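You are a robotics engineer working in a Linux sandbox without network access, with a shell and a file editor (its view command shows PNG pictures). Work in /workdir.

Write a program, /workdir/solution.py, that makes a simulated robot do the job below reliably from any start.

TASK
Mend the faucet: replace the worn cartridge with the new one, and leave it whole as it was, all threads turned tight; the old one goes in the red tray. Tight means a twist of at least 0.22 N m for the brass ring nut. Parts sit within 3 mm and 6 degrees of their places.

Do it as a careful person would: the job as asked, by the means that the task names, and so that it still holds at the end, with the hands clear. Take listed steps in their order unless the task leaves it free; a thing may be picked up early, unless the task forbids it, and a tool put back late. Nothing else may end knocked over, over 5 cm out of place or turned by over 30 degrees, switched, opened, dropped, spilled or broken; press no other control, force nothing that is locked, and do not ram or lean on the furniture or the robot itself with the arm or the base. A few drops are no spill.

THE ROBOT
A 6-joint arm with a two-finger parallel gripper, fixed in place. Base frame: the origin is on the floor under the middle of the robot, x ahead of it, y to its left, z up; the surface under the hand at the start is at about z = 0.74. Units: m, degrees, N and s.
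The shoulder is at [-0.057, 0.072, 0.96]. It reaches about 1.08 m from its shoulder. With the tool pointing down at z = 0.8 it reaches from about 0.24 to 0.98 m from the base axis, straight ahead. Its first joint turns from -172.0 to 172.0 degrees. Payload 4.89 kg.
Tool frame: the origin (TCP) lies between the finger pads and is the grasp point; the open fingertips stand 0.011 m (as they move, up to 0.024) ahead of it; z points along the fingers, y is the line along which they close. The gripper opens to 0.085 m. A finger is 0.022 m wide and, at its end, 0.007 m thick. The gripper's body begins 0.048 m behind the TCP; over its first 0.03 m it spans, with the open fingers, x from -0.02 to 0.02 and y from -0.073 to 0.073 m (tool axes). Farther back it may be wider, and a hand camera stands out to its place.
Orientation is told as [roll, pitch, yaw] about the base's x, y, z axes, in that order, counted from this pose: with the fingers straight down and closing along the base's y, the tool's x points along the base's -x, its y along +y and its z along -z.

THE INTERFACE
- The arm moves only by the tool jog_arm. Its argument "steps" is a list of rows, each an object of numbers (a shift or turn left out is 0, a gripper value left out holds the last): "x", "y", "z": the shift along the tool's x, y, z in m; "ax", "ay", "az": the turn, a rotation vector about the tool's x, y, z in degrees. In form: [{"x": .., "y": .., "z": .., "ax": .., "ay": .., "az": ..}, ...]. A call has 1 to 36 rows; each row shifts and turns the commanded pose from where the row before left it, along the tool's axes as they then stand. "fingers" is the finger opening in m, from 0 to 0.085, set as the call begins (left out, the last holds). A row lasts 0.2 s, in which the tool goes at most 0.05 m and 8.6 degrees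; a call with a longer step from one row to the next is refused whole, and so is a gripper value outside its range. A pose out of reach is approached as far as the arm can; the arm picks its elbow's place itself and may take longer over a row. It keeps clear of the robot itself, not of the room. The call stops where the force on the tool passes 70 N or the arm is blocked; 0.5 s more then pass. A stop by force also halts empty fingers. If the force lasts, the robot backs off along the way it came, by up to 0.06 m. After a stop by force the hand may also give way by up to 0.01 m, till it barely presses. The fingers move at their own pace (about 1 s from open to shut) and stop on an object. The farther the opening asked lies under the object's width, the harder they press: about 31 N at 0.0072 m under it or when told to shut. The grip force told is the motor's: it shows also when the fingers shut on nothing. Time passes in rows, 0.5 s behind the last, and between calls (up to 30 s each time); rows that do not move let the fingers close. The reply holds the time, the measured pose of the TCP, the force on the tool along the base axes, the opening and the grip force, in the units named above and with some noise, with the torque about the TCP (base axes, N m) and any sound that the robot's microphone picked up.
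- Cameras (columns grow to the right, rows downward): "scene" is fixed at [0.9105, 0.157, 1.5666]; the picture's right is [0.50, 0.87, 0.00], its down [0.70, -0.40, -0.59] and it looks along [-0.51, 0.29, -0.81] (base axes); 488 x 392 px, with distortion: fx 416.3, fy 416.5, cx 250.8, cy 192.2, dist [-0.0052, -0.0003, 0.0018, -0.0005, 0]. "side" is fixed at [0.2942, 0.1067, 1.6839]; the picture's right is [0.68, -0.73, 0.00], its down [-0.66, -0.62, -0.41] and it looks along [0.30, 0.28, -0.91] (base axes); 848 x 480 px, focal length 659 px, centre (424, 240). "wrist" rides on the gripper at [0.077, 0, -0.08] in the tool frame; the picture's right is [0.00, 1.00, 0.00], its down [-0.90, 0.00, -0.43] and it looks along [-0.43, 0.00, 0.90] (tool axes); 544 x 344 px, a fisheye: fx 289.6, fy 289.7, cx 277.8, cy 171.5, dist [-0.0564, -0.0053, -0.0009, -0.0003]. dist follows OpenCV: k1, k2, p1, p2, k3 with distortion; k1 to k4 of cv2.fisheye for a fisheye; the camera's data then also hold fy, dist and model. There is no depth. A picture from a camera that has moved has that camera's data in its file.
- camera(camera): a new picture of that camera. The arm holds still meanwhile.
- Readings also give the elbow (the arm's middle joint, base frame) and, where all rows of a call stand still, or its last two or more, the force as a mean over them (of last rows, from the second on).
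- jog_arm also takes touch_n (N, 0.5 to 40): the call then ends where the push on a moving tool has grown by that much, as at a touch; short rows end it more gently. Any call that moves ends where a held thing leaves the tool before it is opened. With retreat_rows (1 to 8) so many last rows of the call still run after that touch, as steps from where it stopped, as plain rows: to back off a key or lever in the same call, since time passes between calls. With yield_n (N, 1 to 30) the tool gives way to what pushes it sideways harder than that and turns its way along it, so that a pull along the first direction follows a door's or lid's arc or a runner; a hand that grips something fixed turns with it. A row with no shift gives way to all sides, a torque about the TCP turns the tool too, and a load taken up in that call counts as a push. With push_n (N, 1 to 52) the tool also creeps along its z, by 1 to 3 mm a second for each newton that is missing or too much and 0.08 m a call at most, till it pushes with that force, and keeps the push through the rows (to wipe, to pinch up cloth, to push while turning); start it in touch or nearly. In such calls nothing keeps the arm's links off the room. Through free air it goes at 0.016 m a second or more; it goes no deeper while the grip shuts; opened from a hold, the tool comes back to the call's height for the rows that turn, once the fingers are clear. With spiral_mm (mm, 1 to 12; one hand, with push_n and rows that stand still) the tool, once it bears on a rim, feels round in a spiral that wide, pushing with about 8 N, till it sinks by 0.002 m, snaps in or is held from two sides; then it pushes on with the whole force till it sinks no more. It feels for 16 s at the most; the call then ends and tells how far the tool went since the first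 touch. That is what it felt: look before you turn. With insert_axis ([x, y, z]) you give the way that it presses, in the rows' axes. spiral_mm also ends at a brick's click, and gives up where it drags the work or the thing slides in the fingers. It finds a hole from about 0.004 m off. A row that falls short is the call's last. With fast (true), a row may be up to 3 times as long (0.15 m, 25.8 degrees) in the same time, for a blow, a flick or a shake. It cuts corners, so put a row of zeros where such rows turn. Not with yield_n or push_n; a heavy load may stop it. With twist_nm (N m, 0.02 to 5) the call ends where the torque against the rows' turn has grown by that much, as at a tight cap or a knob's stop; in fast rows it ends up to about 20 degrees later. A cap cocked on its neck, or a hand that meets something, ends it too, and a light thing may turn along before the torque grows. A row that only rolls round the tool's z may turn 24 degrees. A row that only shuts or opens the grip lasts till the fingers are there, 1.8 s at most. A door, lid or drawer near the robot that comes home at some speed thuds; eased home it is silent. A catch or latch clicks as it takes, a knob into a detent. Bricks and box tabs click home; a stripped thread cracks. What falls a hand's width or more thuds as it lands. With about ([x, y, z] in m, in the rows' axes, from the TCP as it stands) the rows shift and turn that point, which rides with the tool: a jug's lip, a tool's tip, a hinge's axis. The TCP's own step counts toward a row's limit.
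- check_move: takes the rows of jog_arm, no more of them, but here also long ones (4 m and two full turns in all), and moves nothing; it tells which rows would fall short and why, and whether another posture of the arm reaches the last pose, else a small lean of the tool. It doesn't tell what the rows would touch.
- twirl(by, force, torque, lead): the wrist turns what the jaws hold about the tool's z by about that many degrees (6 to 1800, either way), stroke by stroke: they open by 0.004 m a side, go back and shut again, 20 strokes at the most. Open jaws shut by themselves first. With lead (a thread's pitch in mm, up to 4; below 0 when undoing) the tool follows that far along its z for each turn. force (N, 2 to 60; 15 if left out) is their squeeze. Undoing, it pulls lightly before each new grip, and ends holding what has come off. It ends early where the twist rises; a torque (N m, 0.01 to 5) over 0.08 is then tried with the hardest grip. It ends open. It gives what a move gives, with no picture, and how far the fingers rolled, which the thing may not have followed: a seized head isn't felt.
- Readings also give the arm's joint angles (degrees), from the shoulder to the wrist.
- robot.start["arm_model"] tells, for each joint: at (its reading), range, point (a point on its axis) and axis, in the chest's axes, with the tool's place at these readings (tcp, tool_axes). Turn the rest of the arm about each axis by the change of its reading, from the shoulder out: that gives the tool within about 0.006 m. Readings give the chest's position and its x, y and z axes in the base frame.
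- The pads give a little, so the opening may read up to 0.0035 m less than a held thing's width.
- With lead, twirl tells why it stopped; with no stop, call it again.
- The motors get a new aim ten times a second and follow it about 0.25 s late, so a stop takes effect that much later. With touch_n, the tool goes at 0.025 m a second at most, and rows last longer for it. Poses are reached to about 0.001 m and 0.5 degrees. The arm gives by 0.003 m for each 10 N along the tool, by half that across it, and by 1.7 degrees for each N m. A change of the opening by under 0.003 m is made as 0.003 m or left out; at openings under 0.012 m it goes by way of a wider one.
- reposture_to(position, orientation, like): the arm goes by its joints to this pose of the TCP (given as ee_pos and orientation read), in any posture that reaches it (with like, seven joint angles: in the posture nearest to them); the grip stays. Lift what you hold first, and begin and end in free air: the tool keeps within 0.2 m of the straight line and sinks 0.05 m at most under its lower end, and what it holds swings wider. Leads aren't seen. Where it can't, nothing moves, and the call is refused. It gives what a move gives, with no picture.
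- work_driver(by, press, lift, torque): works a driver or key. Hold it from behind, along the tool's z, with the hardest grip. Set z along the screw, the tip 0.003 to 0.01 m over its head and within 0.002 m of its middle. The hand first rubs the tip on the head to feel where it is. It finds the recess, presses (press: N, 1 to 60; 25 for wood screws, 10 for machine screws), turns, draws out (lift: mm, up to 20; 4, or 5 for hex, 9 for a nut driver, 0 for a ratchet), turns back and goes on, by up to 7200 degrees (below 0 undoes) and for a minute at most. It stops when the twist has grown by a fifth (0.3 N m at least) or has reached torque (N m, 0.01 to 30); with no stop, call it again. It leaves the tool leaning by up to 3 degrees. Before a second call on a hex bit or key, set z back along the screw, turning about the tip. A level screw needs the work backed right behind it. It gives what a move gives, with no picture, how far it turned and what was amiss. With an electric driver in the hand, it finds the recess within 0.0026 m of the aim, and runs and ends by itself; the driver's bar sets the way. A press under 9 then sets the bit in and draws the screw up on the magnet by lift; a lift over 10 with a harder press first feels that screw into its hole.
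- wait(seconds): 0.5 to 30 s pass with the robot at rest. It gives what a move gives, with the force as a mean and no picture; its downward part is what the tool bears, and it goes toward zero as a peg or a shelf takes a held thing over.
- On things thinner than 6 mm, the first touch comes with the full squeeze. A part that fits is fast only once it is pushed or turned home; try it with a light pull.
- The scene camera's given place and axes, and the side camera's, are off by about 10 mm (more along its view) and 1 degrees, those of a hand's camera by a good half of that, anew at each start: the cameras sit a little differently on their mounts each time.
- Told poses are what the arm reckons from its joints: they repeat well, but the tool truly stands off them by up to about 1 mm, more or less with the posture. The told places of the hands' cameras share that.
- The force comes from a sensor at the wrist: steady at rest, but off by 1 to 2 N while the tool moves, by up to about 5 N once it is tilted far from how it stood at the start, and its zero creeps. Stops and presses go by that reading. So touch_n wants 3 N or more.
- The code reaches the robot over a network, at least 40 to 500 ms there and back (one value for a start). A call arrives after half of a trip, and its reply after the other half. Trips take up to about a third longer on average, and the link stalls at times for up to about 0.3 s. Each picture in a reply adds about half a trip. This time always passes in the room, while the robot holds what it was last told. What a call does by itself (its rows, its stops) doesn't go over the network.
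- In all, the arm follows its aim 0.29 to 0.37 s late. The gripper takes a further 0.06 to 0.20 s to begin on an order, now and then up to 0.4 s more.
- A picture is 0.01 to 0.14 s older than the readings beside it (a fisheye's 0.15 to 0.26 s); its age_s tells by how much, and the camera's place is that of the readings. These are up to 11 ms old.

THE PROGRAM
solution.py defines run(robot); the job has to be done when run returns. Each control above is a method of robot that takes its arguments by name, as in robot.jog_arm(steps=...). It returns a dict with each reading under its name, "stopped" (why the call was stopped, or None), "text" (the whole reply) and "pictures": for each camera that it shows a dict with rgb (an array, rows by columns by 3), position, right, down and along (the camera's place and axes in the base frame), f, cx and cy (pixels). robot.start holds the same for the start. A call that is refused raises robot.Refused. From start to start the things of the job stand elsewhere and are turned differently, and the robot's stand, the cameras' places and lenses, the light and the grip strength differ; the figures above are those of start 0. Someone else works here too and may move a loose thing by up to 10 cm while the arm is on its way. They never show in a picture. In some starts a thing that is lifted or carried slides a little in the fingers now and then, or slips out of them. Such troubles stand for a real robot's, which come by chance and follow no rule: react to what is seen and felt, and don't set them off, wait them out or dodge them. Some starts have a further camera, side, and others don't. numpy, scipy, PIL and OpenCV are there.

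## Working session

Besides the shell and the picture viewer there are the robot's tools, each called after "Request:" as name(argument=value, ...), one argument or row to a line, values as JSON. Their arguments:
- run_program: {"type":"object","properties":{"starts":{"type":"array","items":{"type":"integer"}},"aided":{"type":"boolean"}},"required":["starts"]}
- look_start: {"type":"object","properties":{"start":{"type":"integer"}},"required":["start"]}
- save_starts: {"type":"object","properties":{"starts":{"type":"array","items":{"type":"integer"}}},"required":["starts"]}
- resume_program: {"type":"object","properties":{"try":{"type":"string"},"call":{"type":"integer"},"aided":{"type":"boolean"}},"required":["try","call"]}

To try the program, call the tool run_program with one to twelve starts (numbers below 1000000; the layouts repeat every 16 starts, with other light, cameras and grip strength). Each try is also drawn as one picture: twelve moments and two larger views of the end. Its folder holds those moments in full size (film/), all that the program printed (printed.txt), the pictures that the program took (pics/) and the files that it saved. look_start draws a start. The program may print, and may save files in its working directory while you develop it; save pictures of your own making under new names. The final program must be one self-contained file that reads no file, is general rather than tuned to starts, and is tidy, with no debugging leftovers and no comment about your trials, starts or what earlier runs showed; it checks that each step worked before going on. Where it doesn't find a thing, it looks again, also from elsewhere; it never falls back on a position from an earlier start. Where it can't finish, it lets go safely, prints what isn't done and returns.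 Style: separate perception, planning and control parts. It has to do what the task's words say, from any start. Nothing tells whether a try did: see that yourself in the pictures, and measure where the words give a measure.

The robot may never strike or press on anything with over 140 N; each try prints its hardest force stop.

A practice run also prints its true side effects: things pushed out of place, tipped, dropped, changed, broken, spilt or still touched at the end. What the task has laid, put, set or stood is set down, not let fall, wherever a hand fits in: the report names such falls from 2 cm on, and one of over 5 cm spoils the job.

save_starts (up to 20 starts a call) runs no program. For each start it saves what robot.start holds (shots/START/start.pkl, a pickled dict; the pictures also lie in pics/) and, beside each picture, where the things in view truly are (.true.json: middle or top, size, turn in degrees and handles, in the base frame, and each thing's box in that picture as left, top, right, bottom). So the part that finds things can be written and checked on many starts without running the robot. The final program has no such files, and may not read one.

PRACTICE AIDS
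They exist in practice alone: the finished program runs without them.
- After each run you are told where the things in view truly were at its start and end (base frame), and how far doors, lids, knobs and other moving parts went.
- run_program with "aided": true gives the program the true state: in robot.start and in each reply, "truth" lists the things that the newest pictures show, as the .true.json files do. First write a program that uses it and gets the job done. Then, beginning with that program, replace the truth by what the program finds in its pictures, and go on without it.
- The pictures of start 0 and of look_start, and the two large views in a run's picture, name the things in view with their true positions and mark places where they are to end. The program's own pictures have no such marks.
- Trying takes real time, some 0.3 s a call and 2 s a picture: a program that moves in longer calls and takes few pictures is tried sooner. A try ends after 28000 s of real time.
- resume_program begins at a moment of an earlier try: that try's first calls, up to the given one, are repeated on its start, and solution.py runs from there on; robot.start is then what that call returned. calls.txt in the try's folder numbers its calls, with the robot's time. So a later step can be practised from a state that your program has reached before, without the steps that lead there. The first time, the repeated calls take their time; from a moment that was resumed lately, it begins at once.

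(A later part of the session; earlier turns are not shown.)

View /workdir/tmp/m.png

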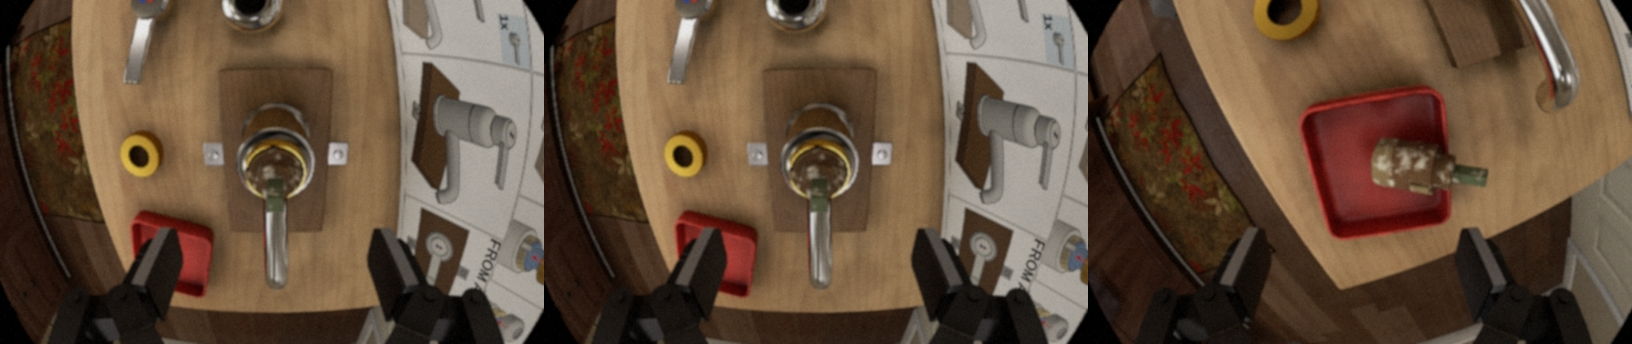

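```bash
cd /workdir; ls; cat mk.sh; wc -l src/*; cat dev/v.sh; cat dev/tail.py; cat dev/drop.py
```

```text
dev
mk.sh
pics
runs
shots
solution.py
src
start0
tmp
#!/bin/bash
cd /workdir
if [ "$1" = final ]; then cat src/*.py > solution.py; elif [ "$1" = drop ]; then cat src/*.py dev/tail.py dev/drop.py > solution.py; else cat src/*.py dev/tail.py > solution.py; fi
python -c "import ast;ast.parse(open('solution.py').read())" && python -c "import solution" && wc -l solution.py
   59 src/00_head.py
  237 src/10_parts.py
  257 src/20_camera.py
   87 src/30_fit.py
  265 src/40_find.py
  243 src/50_plan.py
  125 src/60_arm.py
  383 src/70_job.py
 1656 total
#!/bin/bash
# compact view of a run's prints
sed -E -e 's/; the commanded pose now lies[^z]* z / z /' -e 's/the force on the tool changed by as much as was asked/touch/' -e 's/ +/ /g' -e 's/Hand\(|Pose\(/(/g' -e 's/ p 0\)/)/g' -e 's/ tilt 0\.[0-9]//g' -e 's/ truetilt 0//' -e 's/=> None//' -e 's/2 views //g' /workdir/runs/$1/printed.txt | grep -v -E "\* jog_arm stopped in row [0-9]+: touch" | cut -c1-${2:-190}


# ======== development wrapper (not part of the final program)
import pickle, time, traceback, functools
np.set_printoptions(precision=4, suppress=True, linewidth=200)
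_run = run
_LOG = []; _S = dict(depth=0, truth={}, job=None, last=None)
_N = {"lever": "chrome lever", "dome": "chrome dome cover", "nut": "brass ring nut", "worn cartridge": "worn cartridge", "new cartridge": "new cartridge"}
def _p(*a): print(f"{_S['last']['t']:5.0f}", '  ' * _S['depth'], *a)
def _truth(part, pose):
    if not pose: return ''
    part = replace(part, pose=pose)
    t = _S['truth'].get(_N[part.name])
    if not t: return ''
    c = np.array(t['centre'], float); y = t.get('yaw', 0)
    if part.name == 'lever': c -= 0.03 * heading(y)
    if 'cartr' in part.name: c -= 0.001 * heading(y - 90)
    c[2] = t['foot_top_z'][0]
    if t.get('tilt', 0) > 5: return f"TOPPLED true centre {t['centre']} yaw {y} tilt {t['tilt']} z {t['foot_top_z']} mine {part.pose.place((part.shape.low + part.shape.high) / 2)}"
    return f"ERR {np.round((part.pose.position - c) * 1000, 1)} yaw {wrap(part.pose.yaw - y):.1f} truetilt {t.get('tilt')}"
def _fmt(x):
    if isinstance(x, Pose): return f"Pose({x.position} yaw {x.yaw:.1f} tilt {x.tilt:.1f} sc {x.score:.2f})"
    if isinstance(x, Hand): return f"Hand({x.position} yaw {x.yaw:.1f} p {x.pitch:.0f})"
    if isinstance(x, Part): return x.name
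    if isinstance(x, Grip): return f"{_fmt(x.hand)} gap {x.gap:.3f} {'entry ' + _fmt(x.entry) if x.entry else ''}"
    if isinstance(x, list) and (not x or isinstance(x[0], (Grip, Pose))): return f'[{len(x)}]'
    if isinstance(x, (list, tuple)) and x and isinstance(x[0], View): return f"{len(x)} views"
    if isinstance(x, tuple): return '(' + ', '.join(map(_fmt, x)) + ')'
    if isinstance(x, (Scene, Job, Arm, Table, Shape, View)): return ''
    if isinstance(x, np.ndarray) and x.size > 6: return 'arr'
    if isinstance(x, float): return f"{x:.4g}"
    if callable(x): return getattr(x, '__name__', 'f')
    return str(x)[:60].replace('\n', ' ')
def _wrap(f, enter=False):
    @functools.wraps(f)
    def g(*a, **k):
        args = ' '.join(s for s in map(_fmt, a) if s)
        if enter: _p('>', f.__name__, args, f"[call {_S['calls']}]"); _S['depth'] += 1
        t = time.process_time()
        try: r = f(*a, **k)
        except Exception as e:
            if enter: _S['depth'] -= 1
            _p('!', f.__name__, type(e).__name__, e)
            if enter: _S.setdefault('mishaps', []).append(f"{_S['last']['t']:.0f} {e}")
            raise
        if enter: _S['depth'] -= 1
        extra = ''
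        if f.__name__ in ('inspect',): extra = _truth(a[1], r)
        if f.__name__ in ('find_axis', 'survey'): extra = _fmt(a[0].scene.faucet) + _fmt(a[0].new.pose) + str(a[0].mount)
        if f.__name__ in ('lower', 'push', 'align'): extra = f"at {a[0].hand.position} F {a[0].lift}"; r_ = r
        if f.__name__ == 'lower' and not r: return r
        _p('<' if enter else '-', f.__name__, '' if enter else args, '=>', _fmt(r) if f.__name__ != 'push' else '', extra, f"cpu {time.process_time() - t:.0f}" if time.process_time() - t > 3 and not enter else '')
        return r
    return g
for _n in ('find_faucet', 'find_tray', 'find_part', 'calibrate', 'choose_grip', 'parking_place', 'turn_cartridge', 'is_bare'):
    if _n in globals(): globals()[_n] = _wrap(globals()[_n])
for _n in ('inspect', 'reach', 'set_down', 'recover', 'unscrew'):
    if hasattr(Job, _n): setattr(Job, _n, _wrap(getattr(Job, _n)))
for _n in ('survey', 'take_off', 'find_axis', 'discard', 'put_on', 'tighten', 'press_lever', 'stand_up', 'final_look'):
    if hasattr(Job, _n): setattr(Job, _n, _wrap(getattr(Job, _n), True))
for _n in ('lower', 'push', 'feel_home', 'resists_twist', 'resists_pull'):
    setattr(Arm, _n, _wrap(getattr(Arm, _n)))
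class _Robot:
    def __init__(s, r): s.r = r; s.start = r.start; s.Refused = r.Refused; _S['last'] = r.start; _S['calls'] = 0
    def __getattr__(s, name):
        def call(**k):
            _S['calls'] += 1
            d = getattr(s.r, name)(**k)
            if name == 'camera':
                for t in d.get('truth') or []:
                    o = _S['truth'].get(t['name']); j = _S['job']
                    c = lambda t: np.array(t.get('centre') or t.get('top'))
                    if o and 'tube' not in t['name'] and apart(c(o), c(t)) > 0.004 and not (j and j.held and _N[j.held.name] == t['name']):
                        _p('TRUE moved', t['name'], c(o), '->', c(t), 'yaw', t.get('yaw'), 'tilt', t.get('tilt'))
                    _S['truth'][t['name']] = t
                _LOG.append((f"{_S['calls']}", dict(_S['last'], **d)))
                return d
            _S['last'] = d
            ex = [l for l in d['text'].split('\n') if not l.startswith(('t:', 'ee_pos', 'orientation', 'ft_', 'finger_gap', 'grip_force', 'joint angles', 'elbow', 'chest', 'joints allow', 'mean force', 'stops so far'))]
            ex = [l.replace('; the commanded pose is now the measured one', '') for l in ex]
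            if ex and not (len(ex) == 1 and 'touch' in ex[0] and 'stopped' in ex[0]): _p('    *', name, ' | '.join(ex)[:250], 'z', d['ee_pos'][2], 'gap', d['finger_gap'], 'Tz', d['ft_torque'][2])
            return d
        return call
_init = Job.__init__
def _i(self, robot): _init(self, robot); _S['job'] = self
Job.__init__ = _i
def run(robot):
    try: _run(_Robot(robot))
    except Exception: traceback.print_exc(); print(traceback.format_exc())
    j = _S['job']; print(' ' * 2600 + '.', 'mishaps', _S.get('mishaps', []))
    try: pickle.dump(dict(log=_LOG, mount=j.mount, faucet=j.scene and (j.scene.faucet.position, j.scene.faucet.yaw)), open('log.pkl', 'wb'))
    except Exception as e: print('no log', e)


# ======== development only: lets parts go at random moments, to exercise the recovery
_P_DROP = 0.5
_rng = np.random.default_rng(int(time.time()) % 100000)
_D = dict(at=None, n=0, last=None)
_take = Job.take
def _take2(self, part, final_yaw=None):
    r = _take(self, part, final_yaw)
    _D['at'] = _S['last']['t'] + _rng.uniform(0, 7) if r and _D['last'] is not part and _rng.random() < _P_DROP else None
    _D['last'] = None if r else _D['last']
    return r
Job.take = _take2
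_jog = Arm.jog
def _jog2(self, rows, **o):
    j = _S['job']
    if _D['at'] and j.held and self.width and not o:
        k = max(int((_D['at'] - self.reading['t']) / 0.2), 0)
        if k < len(rows):
            _D['at'] = None; _D['n'] += 1; _D['last'] = j.held
            if k: _jog(self, rows[:k])
            _p('DROP', j.held.name, self.hand.position - j.scene.faucet.position)
            self.reading = self.robot.jog_arm(steps=rows[k:k + 3], fingers=self.gap + 0.012)
            return _jog(self, [STILL] * 3, fingers=0.0)
    return _jog(self, rows, **o)
Arm.jog = _jog2
def _run(robot):
    job = Job(robot); lost = []
    for name, step in job.steps():
        if any(w in name for w in lost): continue
        try: step()
        except (Trouble, Mishap, robot.Refused) as trouble:
            print('LOST', name, trouble)
            lost += [w for w in ('lever', 'dome', 'nut', 'cartridge') if w in name]
            try: job.recover()
            except Exception: pass
            if 'find' in name or 'new' in name: break
    job.withdraw()
    print('\n' * 3, ' ' * 3000, 'DROPS', _D['n'], 'LOST', lost)
```

```bash
cd /workdir; cat src/00_head* src/10_parts* src/20_camera* src/30_fit*
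```

```text
"""Replaces the cartridge of a single-lever faucet.

Perception calibrates the hand camera on the table's grain and finds every part by
fitting its outline to the pictures.  Planning chooses resting places, grips and routes.
Control moves the arm and feels each part home.  Job runs the steps and checks each one.
Units are m, degrees and N, in the robot's base frame unless said otherwise.
"""
import copy
import itertools
from dataclasses import dataclass, field, replace
from functools import cached_property

import cv2
import numpy as np
from scipy import ndimage
from scipy.optimize import least_squares
from scipy.spatial import cKDTree
from scipy.spatial.transform import Rotation

UP = np.array([0.0, 0.0, 1.0])
TABLE_GUESS = 0.74


class Trouble(Exception):
    """A step could not be done."""


class Mishap(Exception):
    """A part slipped or was not where it was seen; the step can be begun again."""


def turn(axis, degrees):
    return Rotation.from_euler(axis, degrees, degrees=True).as_matrix()


def heading(degrees):
    return np.array([np.cos(np.radians(degrees)), np.sin(np.radians(degrees)), 0.0])


def bearing(vector):
    return np.degrees(np.arctan2(vector[1], vector[0]))


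def wrap(degrees, period=360.0):
    return (degrees + period / 2) % period - period / 2


def at_height(point, z):
    return np.array([point[0], point[1], z], float)


def unit(vectors):
    return vectors / np.maximum(np.linalg.norm(vectors, axis=-1, keepdims=True), 1e-12)


def apart(a, b):
    """Distance between two points as seen from above."""
    return float(np.hypot(a[0] - b[0], a[1] - b[1]))


# ---------------------------------------------------------------- the parts and the hand

OPEN = 0.085


def fingertip(gap):
    """How far the fingertips stand ahead of the TCP at this opening."""
    return np.sqrt(0.0572 ** 2 - (gap / 2 - 0.005) ** 2) - 0.0325


@dataclass
class Pose:
    """Where a shape stands, and the share of its outline that the pictures bear out."""
    position: np.ndarray
    axes: np.ndarray = field(default_factory=lambda: np.eye(3))
    score: float = 0.0

    @property
    def yaw(self):
        return bearing(self.axes[:, 0])

    @property
    def tilt(self):
        return np.degrees(np.arccos(np.clip(self.axes[2, 2], -1, 1)))

    def place(self, points):
        return self.position + np.asarray(points) @ self.axes.T

    def local(self, points):
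        return (np.asarray(points) - self.position) @ self.axes

    def moved(self, step, pivot):
        """After a shift step[:3] and a turn step[3:] (radians) about the pivot."""
        spin = Rotation.from_rotvec(step[3:]).as_matrix()
        return Pose(pivot + spin @ (self.position - pivot) + step[:3], spin @ self.axes)


@dataclass
class Hand:
    """A pose of the tool.  Its yaw is not wrapped, so it also tells how far the wrist is wound."""
    position: np.ndarray
    yaw: float
    pitch: float = 0.0
    roll: float = 0.0

    @property
    def axes(self):
        return turn("xyz", (self.roll, self.pitch, self.yaw)) * (-1, 1, -1)

    def shifted(self, shift):
        return replace(self, position=self.position + shift)

    def raised(self, rise):
        return self.shifted(rise * UP)

    def at(self, z):
        return replace(self, position=at_height(self.position, z))

    def towards(self, other, share):
        return Hand(*(a + share * (b - a) for a, b in zip(vars(self).values(), vars(other).values())))

    def grasp_of(self, pose):
        """A pose in the room, told in the tool's frame."""
        return Pose((pose.position - self.position) @ self.axes, self.axes.T @ pose.axes)

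    def carries(self, grasp):
        """A pose in the tool's frame, told in the room."""
        return Pose(self.position + self.axes @ grasp.position, self.axes @ grasp.axes)


class Lathe:
    """A solid of revolution about z; its (radius, z) profile in mm runs anticlockwise."""

    def __init__(self, profile, spacing=2.5):
        self.profile = np.array(profile, float)
        self.spacing = spacing
        self.section = np.zeros((4 * int(self.profile[:, 1].max()) + 12, 4 * int(self.profile[:, 0].max()) + 12), np.uint8)
        cv2.fillPoly(self.section, [np.round(4 * self.profile + (0, 4)).astype(np.int32)], 1)

    def inside(self, points):
        row = np.clip(np.round(4000 * points[..., 2]).astype(int) + 4, 0, self.section.shape[0] - 1)
        column = np.minimum(np.round(4000 * np.hypot(points[..., 0], points[..., 1])).astype(int), self.section.shape[1] - 1)
        return self.section[row, column] > 0

    def edges(self):
        """Rows of: point, tangent, and the normals of the two faces that meet there."""
        sides = np.roll(self.profile, -1, 0) - self.profile
        normals = unit(sides[:, ::-1] * (1, -1))
        rows = []

        def spun(flat, angles):
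            return np.stack(np.broadcast_arrays(flat[0] * np.cos(angles), flat[0] * np.sin(angles), flat[1]), -1)

        for corner, side, before, normal in zip(self.profile, sides, np.roll(normals, 1, 0), normals):
            angles = np.linspace(0, 2 * np.pi, int(2 * np.pi * corner[0] / self.spacing), endpoint=False)
            rows.append([spun(corner / 1000, angles), spun((1, 0), angles + np.pi / 2),
                         spun(before, angles), spun(normal, angles)])
            angles, count = np.arange(48) * np.pi / 24, int(round(np.linalg.norm(side) / self.spacing))
            for share in (np.arange(count) + 0.5) / max(count, 1) if abs(normal[0]) > 0.1 and corner[0] else ():
                rows.append([spun((corner + share * side) / 1000, angles), spun(unit(side), angles),
                             spun(normal, angles - np.pi / 48), spun(normal, angles + np.pi / 48)])
        return np.concatenate([np.stack(row, 1) for row in rows])


class Block:
    """A box of this size in mm about the origin."""

    def __init__(self, size, spacing=2.5):
        self.half, self.spacing = np.array(size) / 2000, spacing / 1000

    def inside(self, points):
        return (np.abs(points) < self.half).all(-1)

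    def edges(self):
        rows = []
        for along in range(3):
            tangent, u, v = np.roll(np.eye(3), -along, 0)
            count = max(1, int(2 * self.half[along] / self.spacing))
            for share in (np.arange(count) + 0.5) * 2 / count - 1:
                for first, second in ((u, v), (u, -v), (-u, v), (-u, -v)):
                    rows.append([(share * tangent + first + second) * self.half, tangent, first, second])
        return np.array(rows)


class Placed:
    """A solid with its origin at this place in mm, turned by `pitch` about y."""

    def __init__(self, solid, origin, pitch=0.0):
        self.solid, self.origin, self.axes = solid, np.array(origin) / 1000, turn("y", pitch)

    def inside(self, points):
        return self.solid.inside((points - self.origin) @ self.axes)

    def edges(self):
        rows = self.solid.edges() @ self.axes.T
        rows[:, 0] += self.origin
        return rows


class Shape:
    """A union of solids, in a frame at the middle of the part's foot."""

    def __init__(self, *solids):
        self.solids = solids
        self.points, self.tangents, first, second = np.concatenate([s.edges() for s in solids]).transpose(1, 0, 2)
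        self.faces = np.stack([first, second])
        self.crease = (first * second).sum(-1) < np.cos(np.radians(35))
        self.low, self.high = self.points.min(0), self.points.max(0)
        self.middle = np.array([0.0, 0.0, self.high[2] / 2])

    def inside(self, points):
        return np.any([solid.inside(points) for solid in self.solids], 0)

    def outline(self, eye):
        """Points and tangents of the creases and the silhouette that an eye at this place sees."""
        sight = unit(eye - self.points)
        front = (self.faces * sight).sum(-1) > 0
        drawn = np.flatnonzero((front[0] != front[1]) | (self.crease & front[0]))
        start = self.points[drawn] + 0.0007 * unit(self.faces[:, drawn].sum(0))
        path = start[:, None] + sight[drawn, None] * (np.arange(1, 19)[:, None] ** 1.35 * 0.0012)
        drawn = drawn[~self.inside(path).any(1)]
        return self.points[drawn], self.tangents[drawn]


def rod(radius, length):
    return Lathe([(0, 0), (radius, 0), (radius, length), (0, length)], spacing=4)


HANDLE = Block((63, 16, 4))
LUG = Placed(Block((6, 3, 10), spacing=1.2), (0, -18.5, 34))
BOARD = (Placed(Block((170, 100, 16.4), spacing=5), (26, 0, 8.2)),
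         *[Placed(Block((24, 22, 2), spacing=4), (26, y, 1)) for y in (-61, 61)])
SPOUT = (Placed(rod(10.5, 105), (18, 0, 47), 76.5), Placed(rod(9, 38), (120, 0, 71), 133))
TRUNK = Lathe([(0, 16), (30, 16), (30, 20), (26, 20), (26, 86), (20, 86), (20, 97), (0, 97)], spacing=4)

LEVER = Shape(Lathe([(0, 0), (19.5, 0), (20, 21), (17, 26.3), (0, 26.3)]), Placed(HANDLE, (48, 0, 26), -11))
DOME = Shape(Lathe([(24.5, 0), (26.7, 0), (26.7, 17), (25, 24), (22, 28), (16, 31), (13, 31), (13, 29), (24.5, 19)]))
NUT = Shape(Lathe([(20.5, 0), (23.1, 0), (23.1, 16), (12.7, 16), (12.7, 13.7), (20.5, 13.7)]))
CARTRIDGE = Shape(Lathe([(0, 0), (17.2, 0), (17.2, 41.5), (12, 41.5), (12, 53), (0, 53)]),
                  Placed(Block((9, 9, 24.4)), (0, 0, 65.2)), LUG)
TRAY = Shape(*[Placed(Block((3, 84, 28), spacing=4), (x, 0, 14)) for x in (-53.5, 53.5)],
             *[Placed(Block((94, 3, 28), spacing=4), (0, y, 14)) for y in (-48.5, 48.5)])
BODY = Shape(*BOARD, *SPOUT, TRUNK)
WHOLE = Shape(*BOARD, *SPOUT, Placed(HANDLE, (48, 0, 147), -11),
              Lathe([(0, 16), (30, 16), (30, 20), (26, 20), (26.5, 103), (25, 110), (19.5, 116), (20, 142), (17, 147.3),
                     (0, 147.3)], spacing=4))

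BOARD_TOP, TRAY_FLOOR = 0.016, 0.004
ASKEW, FALLEN = 6, 30
LEVER_RESTS = (0, 0), (89, 9), (-89, 9), (120, 3), (-120, 3), (148, -1), (-148, -1), (180, -4.6)


@dataclass(eq=False)
class Part:
    """A loose part of the faucet, and what is known of where it is."""
    name: str
    shape: Shape
    seat: float        # its foot above the table when it is put into the faucet
    rim: float         # how far above its seat it first meets the faucet
    slack: float       # stopping less than this above its seat, it is past every rim
    hold: float        # the TCP above its foot when it is gripped standing
    width: float       # between the pads then
    grips: tuple       # the yaws of the hand on it then, best first
    pinch: float       # how far from its foot it is gripped across its axis
    girth: float       # between the pads then
    rests: tuple       # how it can rest on a table, standing first: roll, pitch, and the yaws worth telling apart
    colour: str = "other"
    pose: Pose = None
    seated: bool = True

    @property
    def round(self):
        return self.shape in (DOME, NUT)

    @property
    def middle(self):
        return self.pose.place(self.shape.middle)


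def faucet_parts():
    """The lever, dome, nut, worn cartridge and new cartridge."""
    anyhow = range(0, 360, 12)

    def propped(tilt):
        return (0, tilt, anyhow), (0, 180 - tilt, anyhow)

    lever = Part("lever", LEVER, seat=0.121, rim=0.014, slack=0.009, hold=0.026, width=0.040, pinch=0.002, girth=0.039,
                 grips=(0, 180, 20, -20, 160, 200, 40, -40, 140, 220),
                 rests=tuple((roll, pitch, anyhow) for roll, pitch in LEVER_RESTS))
    dome = Part("dome", DOME, seat=0.086, rim=0.018, slack=0.009, hold=0.026, width=0.053, pinch=0.012, girth=0.053,
                grips=tuple(anyhow), rests=((0, 0, [0]), (180, 0, [0]), (0, 97, anyhow), *propped(25)))
    nut = Part("nut", NUT, seat=0.092, rim=0.008, slack=0.0035, hold=0.024, width=0.046, pinch=0.012, girth=0.046,
               grips=tuple(anyhow), rests=((0, 0, [0]), (180, 0, [0]), (0, 90, anyhow), *propped(25)), colour="brass")
    worn = Part("worn cartridge", CARTRIDGE, seat=0.059, rim=0.038, slack=0.007, hold=0.079, width=0.009, pinch=0.022,
                girth=0.0344, grips=(0, 90, 180, 270), rests=((0, 0, [0, 30, 60]), (0, 90, anyhow), *propped(68)))
    return lever, dome, nut, worn, replace(worn, name="new cartridge", colour="blue", seated=False)

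# ---------------------------------------------------------------- perception: cameras

EDGE_BINS = 12
EDGE_CONTRAST = 0.03


class View:
    """A picture with its camera.  `mount` corrects the camera's told pose."""

    def __init__(self, picture, mount=np.zeros(6)):
        self.picture = picture
        self.rgb = np.asarray(picture["rgb"])
        self.focal = np.array([picture["f"], picture.get("fy", picture["f"])], float)
        self.centre = np.array([picture["cx"], picture["cy"]], float) - 0.5
        self.fisheye = picture.get("model") == "fisheye"
        self.dist = np.asarray(picture.get("dist", np.zeros(5)), float)
        told = np.array([picture["right"], picture["down"], picture["along"]], float).T
        self.told_axes = Rotation.from_matrix(told).as_matrix()
        self.set_mount(mount)
        self.usable = np.pad(np.ones(np.subtract(self.rgb.shape[:2], 4), bool), 2)
        self.trust = np.ones(self.usable.shape, np.float32)
        self.faucet = None

    def set_mount(self, mount):
        self.position = np.asarray(self.picture["position"], float) + self.told_axes @ mount[:3]
        self.axes = self.told_axes @ Rotation.from_rotvec(mount[3:]).as_matrix()

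    def _radius(self, angle):
        return angle * np.polyval(np.append(self.dist[3::-1], 1.0), angle * angle)

    def project(self, points):
        local = (np.asarray(points) - self.position) @ self.axes
        if self.fisheye:
            side = np.maximum(np.hypot(local[..., 0], local[..., 1]), 1e-9)
            angle = np.minimum(np.arctan2(side, local[..., 2]), 1.4)
            flat = local[..., :2] * (self._radius(angle) / side)[..., None]
        else:
            flat = local[..., :2] / np.maximum(local[..., 2:], 1e-3)
            squared = np.minimum((flat ** 2).sum(-1, keepdims=True), 2.0)
            flat = flat * (1 + self.dist[0] * squared + self.dist[1] * squared ** 2)
        return flat * self.focal + self.centre

    def rays(self, pixels):
        flat = (np.asarray(pixels, float) - self.centre) / self.focal
        if self.fisheye:
            radius = np.maximum(np.linalg.norm(flat, axis=-1, keepdims=True), 1e-9)
            angle = radius
            for _ in range(8):
                angle = angle * radius / self._radius(angle)
            local = np.concatenate([flat / radius * np.sin(angle), np.cos(angle)], -1)
        else:
            local = unit(np.concatenate([flat, np.ones_like(flat[..., :1])], -1))
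        return local @ self.axes.T

    def on_plane(self, pixels, z):
        rays = self.rays(pixels)
        return self.position + rays * (z - self.position[2]) / np.minimum(rays[..., 2:], -1e-3)

    def silhouette(self, points):
        """A mask of the pixels that the hull of these points covers."""
        mask = np.zeros(self.usable.shape, np.uint8)
        return cv2.fillConvexPoly(mask, cv2.convexHull(self.project(points).astype(np.int32)), 1) > 0
< truncated lines 360-365 >
...ble the pixels of the fingers and of the lens's dark rim."""
        rows, columns = np.indices(self.usable.shape)
        self.usable &= np.hypot((columns - self.centre[0]) / self.focal[0], (rows - self.centre[1]) / self.focal[1]) < 0.89
        tip = fingertip(gap) + 0.002
        for side in (-1, 1):
            for inner, outer, back, front, half in ((gap / 2 - 0.001, gap / 2 + 0.010, -0.02, tip, 0.013),
                                                    (gap / 2 - 0.001, gap / 2 + 0.022, -0.04, tip - 0.02, 0.016),
                                                    (0.0, gap / 2 + 0.05, -0.06, tip - 0.04, 0.021)):
                corners = np.array([(x, side * y, z) for x in (-half, half)
                                    for y in np.linspace(inner, outer, 4) for z in (back, front)])
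                self.hide(hand.position + corners @ hand.axes.T)

    def sample(self, image, points, border=0.0):
        """The values of a picture-sized array at a 2-d array of points."""
        pixels = self.project(points).astype(np.float32)
        return cv2.remap(image, pixels[..., 0], pixels[..., 1], cv2.INTER_LINEAR,
                         borderMode=cv2.BORDER_CONSTANT, borderValue=border)

    def sees(self, points):
        return self.sample(self.usable.astype(np.uint8) * 255, points) == 255

    def doubting(self, mask):
        """The same view, in which the edges within the mask count for little."""
        view = copy.copy(self)
        view.__dict__.pop("halved", None)
        view.trust = np.where(mask, 0.3, 1.0).astype(np.float32)
        return view

    @cached_property
    def halved(self):
        """The same view with half as many rows and columns."""
        small = copy.copy(self)
        for cached in ("_slopes", "broad_edges", "colours"):
            small.__dict__.pop(cached, None)
        size = (self.rgb.shape[1] // 2, self.rgb.shape[0] // 2)
        small.rgb = cv2.resize(self.rgb, size, interpolation=cv2.INTER_AREA)
        small.usable = cv2.resize(self.usable.astype(np.float32), size, interpolation=cv2.INTER_AREA) > 0.9
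        small.trust = cv2.resize(self.trust, size, interpolation=cv2.INTER_AREA)
        small.focal, small.centre = self.focal / 2, self.centre / 2 - 0.25
        return small

    @cached_property
    def colours(self):
        """Masks of the colours that matter, judged against the table's wood in the same picture."""
        logs = np.log(cv2.GaussianBlur(self.rgb.astype(np.float32), (0, 0), 0.8) + 6)
        redness, yellowness, light = logs[..., 0] - logs[..., 1], logs[..., 1] - logs[..., 2], logs[..., 1]
        woody = self.usable & (np.abs(redness - 0.25) < 0.22) & (np.abs(yellowness - 0.45) < 0.25) & (light > np.median(light))
        wood = [np.median(channel[woody]) if woody.any() else usual
                for channel, usual in ((redness, 0.22), (yellowness, 0.42), (light, 5.0))]
        redness, yellowness, light = redness - wood[0], yellowness - wood[1], light - wood[2]
        masks = {"red": (redness > 0.4) & (yellowness < 0.1),
                 "blue": (redness < -0.4) & (yellowness < -0.7),
                 "brass": (yellowness > 0.2) & (redness < 0.4),
                 "wood": (np.abs(redness) < 0.11) & (np.abs(yellowness) < 0.2) & (light > -1.1)}
        return {**masks, "other": ~(masks["red"] | masks["wood"])}

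    @cached_property
    def _slopes(self):
        """The structure tensor of the colours, relative to the brightness around."""
        smooth = cv2.GaussianBlur(self.rgb.astype(np.float32), (0, 0), 0.8)
        light = 8 * (cv2.GaussianBlur(smooth.mean(-1), (0, 0), 3.0) + 30)[..., None]
        dx, dy = cv2.Sobel(smooth, -1, 1, 0) / light, cv2.Sobel(smooth, -1, 0, 1) / light
        return np.dstack([(dx * dx).sum(-1), (dx * dy).sum(-1), (dy * dy).sum(-1)])

    @staticmethod
    def _across(tensor, normals):
        x, y = normals[..., 0], normals[..., 1]
        across = np.maximum(tensor[..., 0] * x * x + 2 * tensor[..., 1] * x * y + tensor[..., 2] * y * y, 0)
        return np.maximum(np.sqrt(across) - 1.5 * np.sqrt(np.maximum(tensor[..., 0] + tensor[..., 2] - across, 0)), 0)

    def edge_across(self, pixels, normals):
        """The strength of edges with these normals at a 2-d array of pixels."""
        pixels = pixels.astype(np.float32)
        return self._across(cv2.remap(self._slopes, pixels[..., 0], pixels[..., 1], cv2.INTER_LINEAR), normals)

    @cached_property
    def broad_edges(self):
        """One map for each direction of how near and how clear such an edge is."""
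        maps = []
        for angle in np.arange(EDGE_BINS) * 180 / EDGE_BINS:
            edge = self._across(self._slopes, heading(angle)).astype(np.float32)
            maps.append(cv2.GaussianBlur(cv2.dilate(edge / (edge + EDGE_CONTRAST), np.ones((3, 3))), (0, 0), 1.0))
        return np.array(maps)


class Grid:
    """Square cells on the table: rows run along y, columns along x."""

    def __init__(self, middle, half_x, half_y, cell):
        self.cell = cell
        self.origin = np.array([middle[0] - half_x, middle[1] - half_y])
        self.shape = (int(2 * half_y / cell) + 1, int(2 * half_x / cell) + 1)

    def point(self, column, row, z):
        x, y = self.origin[0] + self.cell * np.asarray(column), self.origin[1] + self.cell * np.asarray(row)
        return np.stack(np.broadcast_arrays(x, y, z), -1)

    def points(self, z):
        rows, columns = np.indices(self.shape)
        return self.point(columns, rows, z)

    def index(self, points):
        """Column and row, not rounded."""
        return (np.asarray(points)[..., :2] - self.origin) / self.cell

    def read(self, values, points):
        column, row = np.moveaxis(self.index(points), -1, 0)
        return ndimage.map_coordinates(values, [np.atleast_1d(row), np.atleast_1d(column)], order=1, mode="nearest")

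    def depth(self, mask):
        """How far each cell lies within the mask."""
        return ndimage.distance_transform_edt(mask) * self.cell


def grain_map(view, grid, z):
    """The table's fine texture from above, without shading, and where it is seen."""
    points = grid.points(z)
    grey = np.log(view.sample(view.rgb.astype(np.float32), points).mean(-1) + 8)
    seen = view.sees(points) & (np.linalg.norm(points - view.position, axis=-1) < 1.6 * (view.position[2] - z))
    grain = cv2.GaussianBlur(grey, (0, 0), 1.0) - cv2.GaussianBlur(grey, (0, 0), 4.0)
    return np.tanh(grain / 0.03) * seen, ndimage.binary_erosion(seen, iterations=6)


def agreement(views, grid, z):
    """How alike the views show the grain of each cell: near 1 where a surface lies at this height."""
    grain, seen = (np.array(maps, np.float32) for maps in zip(*[grain_map(view, grid, z) for view in views]))
    total, squares = (grain * seen).sum(0), (grain ** 2 * seen).sum(0)
    shared, whole = (cv2.GaussianBlur(values, (0, 0), 6) for values in (total ** 2 - squares, squares * (seen.sum(0) - 1)))
    return shared / np.maximum(whole, 1e-6)


def grain_matches(first, second, grid, z, search):
    """Pairs of table points at which two grain maps look alike, and how sharply."""
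    (a, a_seen), (b, b_seen) = first, second
    half, found = 18, []
    both = ndimage.minimum_filter(a_seen & b_seen, 2 * half + 1)
    edge = half + search
    for row in range(edge, grid.shape[0] - edge, half):
        for column in range(edge, grid.shape[1] - edge, half):
            if not both[row, column]:
                continue
            patch = a[row - half:row + half + 1, column - half:column + half + 1]
            window = b[row - edge:row + edge + 1, column - edge:column + edge + 1]
            score = cv2.matchTemplate(window, patch, cv2.TM_CCOEFF_NORMED)
            _, best, _, (u, v) = cv2.minMaxLoc(score)
            if best < 0.5 or not (0 < u < 2 * search and 0 < v < 2 * search):
                continue
            s = score[v - 1:v + 2, u - 1:u + 2].astype(float)
            cross = (s[0, 2] + s[2, 0] - s[0, 0] - s[2, 2]) / 4
            curve = np.array([[2 * s[1, 1] - s[1, 0] - s[1, 2], cross], [cross, 2 * s[1, 1] - s[0, 1] - s[2, 1]]])
            if np.linalg.eigvalsh(curve)[0] < 0.003:
                continue
            step = np.clip(np.linalg.solve(curve, [(s[1, 2] - s[1, 0]) / 2, (s[2, 1] - s[0, 1]) / 2]), -1, 1)
            found.append((grid.point(column, row, z),
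                          grid.point(column + u - search + step[0], row + v - search + step[1], z),
                          np.linalg.cholesky(curve / np.trace(curve)).T))
    return [np.array(part) for part in zip(*found)]


def calibrate(views, middle):
    """The hand camera's mount and the table's height that make the views of the table agree.

    Also returns the number of table patches that then agree to within half a millimetre.
    """
    grid = Grid(middle, 0.30, 0.22, 0.001)
    prior = np.array([0, 0, 0, 0, 0, 0, TABLE_GUESS])
    spread = np.array([0.006, 0.006, 0.006, 0.012, 0.012, 0.012, 0.005])
    estimate, agreeing = prior, 0
    for search, tolerance in ((28, 0.003), (8, 0.0008), (3, 0.0003)):
        maps = [grain_map(view, grid, estimate[6]) for view in views]
        pairs = []
        for i, j in zip(*np.triu_indices(len(views), 1)):
            found = grain_matches(maps[i], maps[j], grid, estimate[6], search)
            if found:
                pairs.append((views[i], views[j], views[i].project(found[0]), views[j].project(found[1]), found[2]))
        if not pairs:
            break

        def misfit(guess):
            for view in views:
                view.set_mount(guess[:6])
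            gaps = [np.einsum("nij,nj->ni", weight, (a.on_plane(in_a, guess[6]) - b.on_plane(in_b, guess[6]))[:, :2])
                    for a, b, in_a, in_b, weight in pairs]
            return np.append(np.concatenate(gaps) / tolerance, (guess - prior) / spread)

        estimate = least_squares(misfit, estimate, loss="cauchy", x_scale=spread, max_nfev=25).x
        agreeing = int((np.hypot(*misfit(estimate)[:-7].reshape(-1, 2).T) * tolerance < 0.0005).sum())
    return estimate[:6], float(estimate[6]), agreeing


# ---------------------------------------------------------------- perception: outlines

def drawn_outline(view, shape, pose):
    """The outline's points in the room, their pixels, and its normals in the picture."""
    points, tangents = shape.outline(pose.local(view.position))
    points = pose.place(points)
    if view.faucet is not None:
        start = view.faucet.local(points)
        path = start[:, None] + unit(view.faucet.local(view.position) - start)[:, None] * np.arange(0.003, 0.15, 0.008)[:, None]
        free = ~BODY.inside(path).any(1)
        points, tangents = points[free], tangents[free]
    pixels = view.project(points)
    along = unit(view.project(points + 0.0005 * tangents @ pose.axes.T) - pixels)
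    return points, pixels, along[:, ::-1] * (1, -1)


def sweep(shape, pose, shifts, views):
    """A rough outline score of the shape for each of these small shifts from its pose."""
    total, count = np.zeros(len(shifts)), np.zeros(len(shifts))
    for view in views:
        _, pixels, normals = drawn_outline(view, shape, pose)
        pixels, normals = pixels[::2], normals[::2]
        middle = pose.place(shape.middle)
        spots = np.round(pixels + (view.project(middle + shifts) - view.project(middle))[:, None]).astype(int)
        column, row = np.clip(spots[..., 0], 0, view.rgb.shape[1] - 1), np.clip(spots[..., 1], 0, view.rgb.shape[0] - 1)
        bins = np.round(np.arctan2(normals[:, 1], normals[:, 0]) / np.pi * EDGE_BINS).astype(int) % EDGE_BINS
        usable = view.usable[row, column]
        total += (view.broad_edges[bins, row, column] * view.trust[row, column] * usable).sum(1)
        count += 0.2 * len(pixels) + 0.8 * usable.sum(1) + 3
    return total / np.maximum(count, 1)


def nearest_edges(view, shape, pose, reach):
    """For each usable outline point: the point, the picture's edge near it, its normal, offset and strength."""
    points, pixels, normals = drawn_outline(view, shape, pose)
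    usable = view.sees(points[None])[0] if len(points) else []
    points, pixels, normals = points[usable], pixels[usable], normals[usable]
    if not len(points):
        return points, pixels, normals, np.zeros(0), np.zeros(0)
    offsets = np.arange(-reach - 0.5, reach + 0.75, 0.5)
    edge = view.edge_across(pixels[:, None] + offsets[:, None] * normals[:, None], normals[:, None])
    before, here, after = edge[:, :-2], edge[:, 1:-1], edge[:, 2:]
    strength = here / (here + EDGE_CONTRAST) * ((here >= before) & (here > after))
    pick = np.arange(len(points)), (strength * np.exp(-0.5 * (offsets[1:-1] / reach) ** 2)).argmax(1)
    offset = offsets[1:-1][pick[1]] + 0.25 * np.clip(
        (after - before)[pick] / np.maximum((2 * here - before - after)[pick], 1e-9), -1, 1)
    return points, pixels + offset[:, None] * normals, normals, offset, strength[pick] * view.sample(view.trust, points[None])[0]


def outline_score(shape, pose, views, counted=None):
    """How well the pictures bear out the outline, or those of its points that `counted` picks."""
    found = [nearest_edges(view, shape, pose, 2.0) for view in views]
    points, offset, strength = (np.concatenate([f[k] for f in found]) for k in (0, 3, 4))
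    support = strength * np.exp(-0.5 * offset ** 2)
    if counted:
        support = support[counted(pose.local(points))]
    return float(support.sum() / max(len(support), 50))


def fit_outline(shape, start, views, spread, frame=np.eye(3), reaches=(5, 4, 3, 2, 2)):
    """The pose near `start` that fits the pictures best.

    `spread` tells how far it may be off: along (mm) and about (degrees) the axes of `frame`.
    """
    pivot = start.place(shape.middle)
    basis = np.kron(np.eye(2), frame) * np.append(np.array(spread[:3]) / 1000, np.radians(spread[3:]))
    amounts = np.zeros(6)
    for reach in reaches:
        pose = start.moved(basis @ amounts, pivot)
        slopes, misses, weights = [], [], []
        for view in views:
            points, edges, normals, offset, strength = nearest_edges(view, shape, pose, reach)
            shifted = [points + step[:3] + np.cross(step[3:], points - pivot) for step in 0.01 * basis.T]
            slopes.append(((view.project(shifted) - view.project(points)) * normals).sum(-1).T / 0.01)
            misses.append(offset)
            weights.append(strength ** 2)
        slopes, misses, weights = np.concatenate(slopes), np.concatenate(misses), np.concatenate(weights)
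        step = np.zeros(6)
        for _ in range(4):
            trust = 0.5 * weights / (1 + ((misses - slopes @ step) / (0.35 * reach)) ** 2)
            step = np.linalg.solve((slopes.T * trust) @ slopes + np.eye(6), (slopes.T * trust) @ misses - amounts)
        amounts += step
    pose = start.moved(basis @ amounts, pivot)
    pose.score = outline_score(shape, pose, views)
    return pose
```

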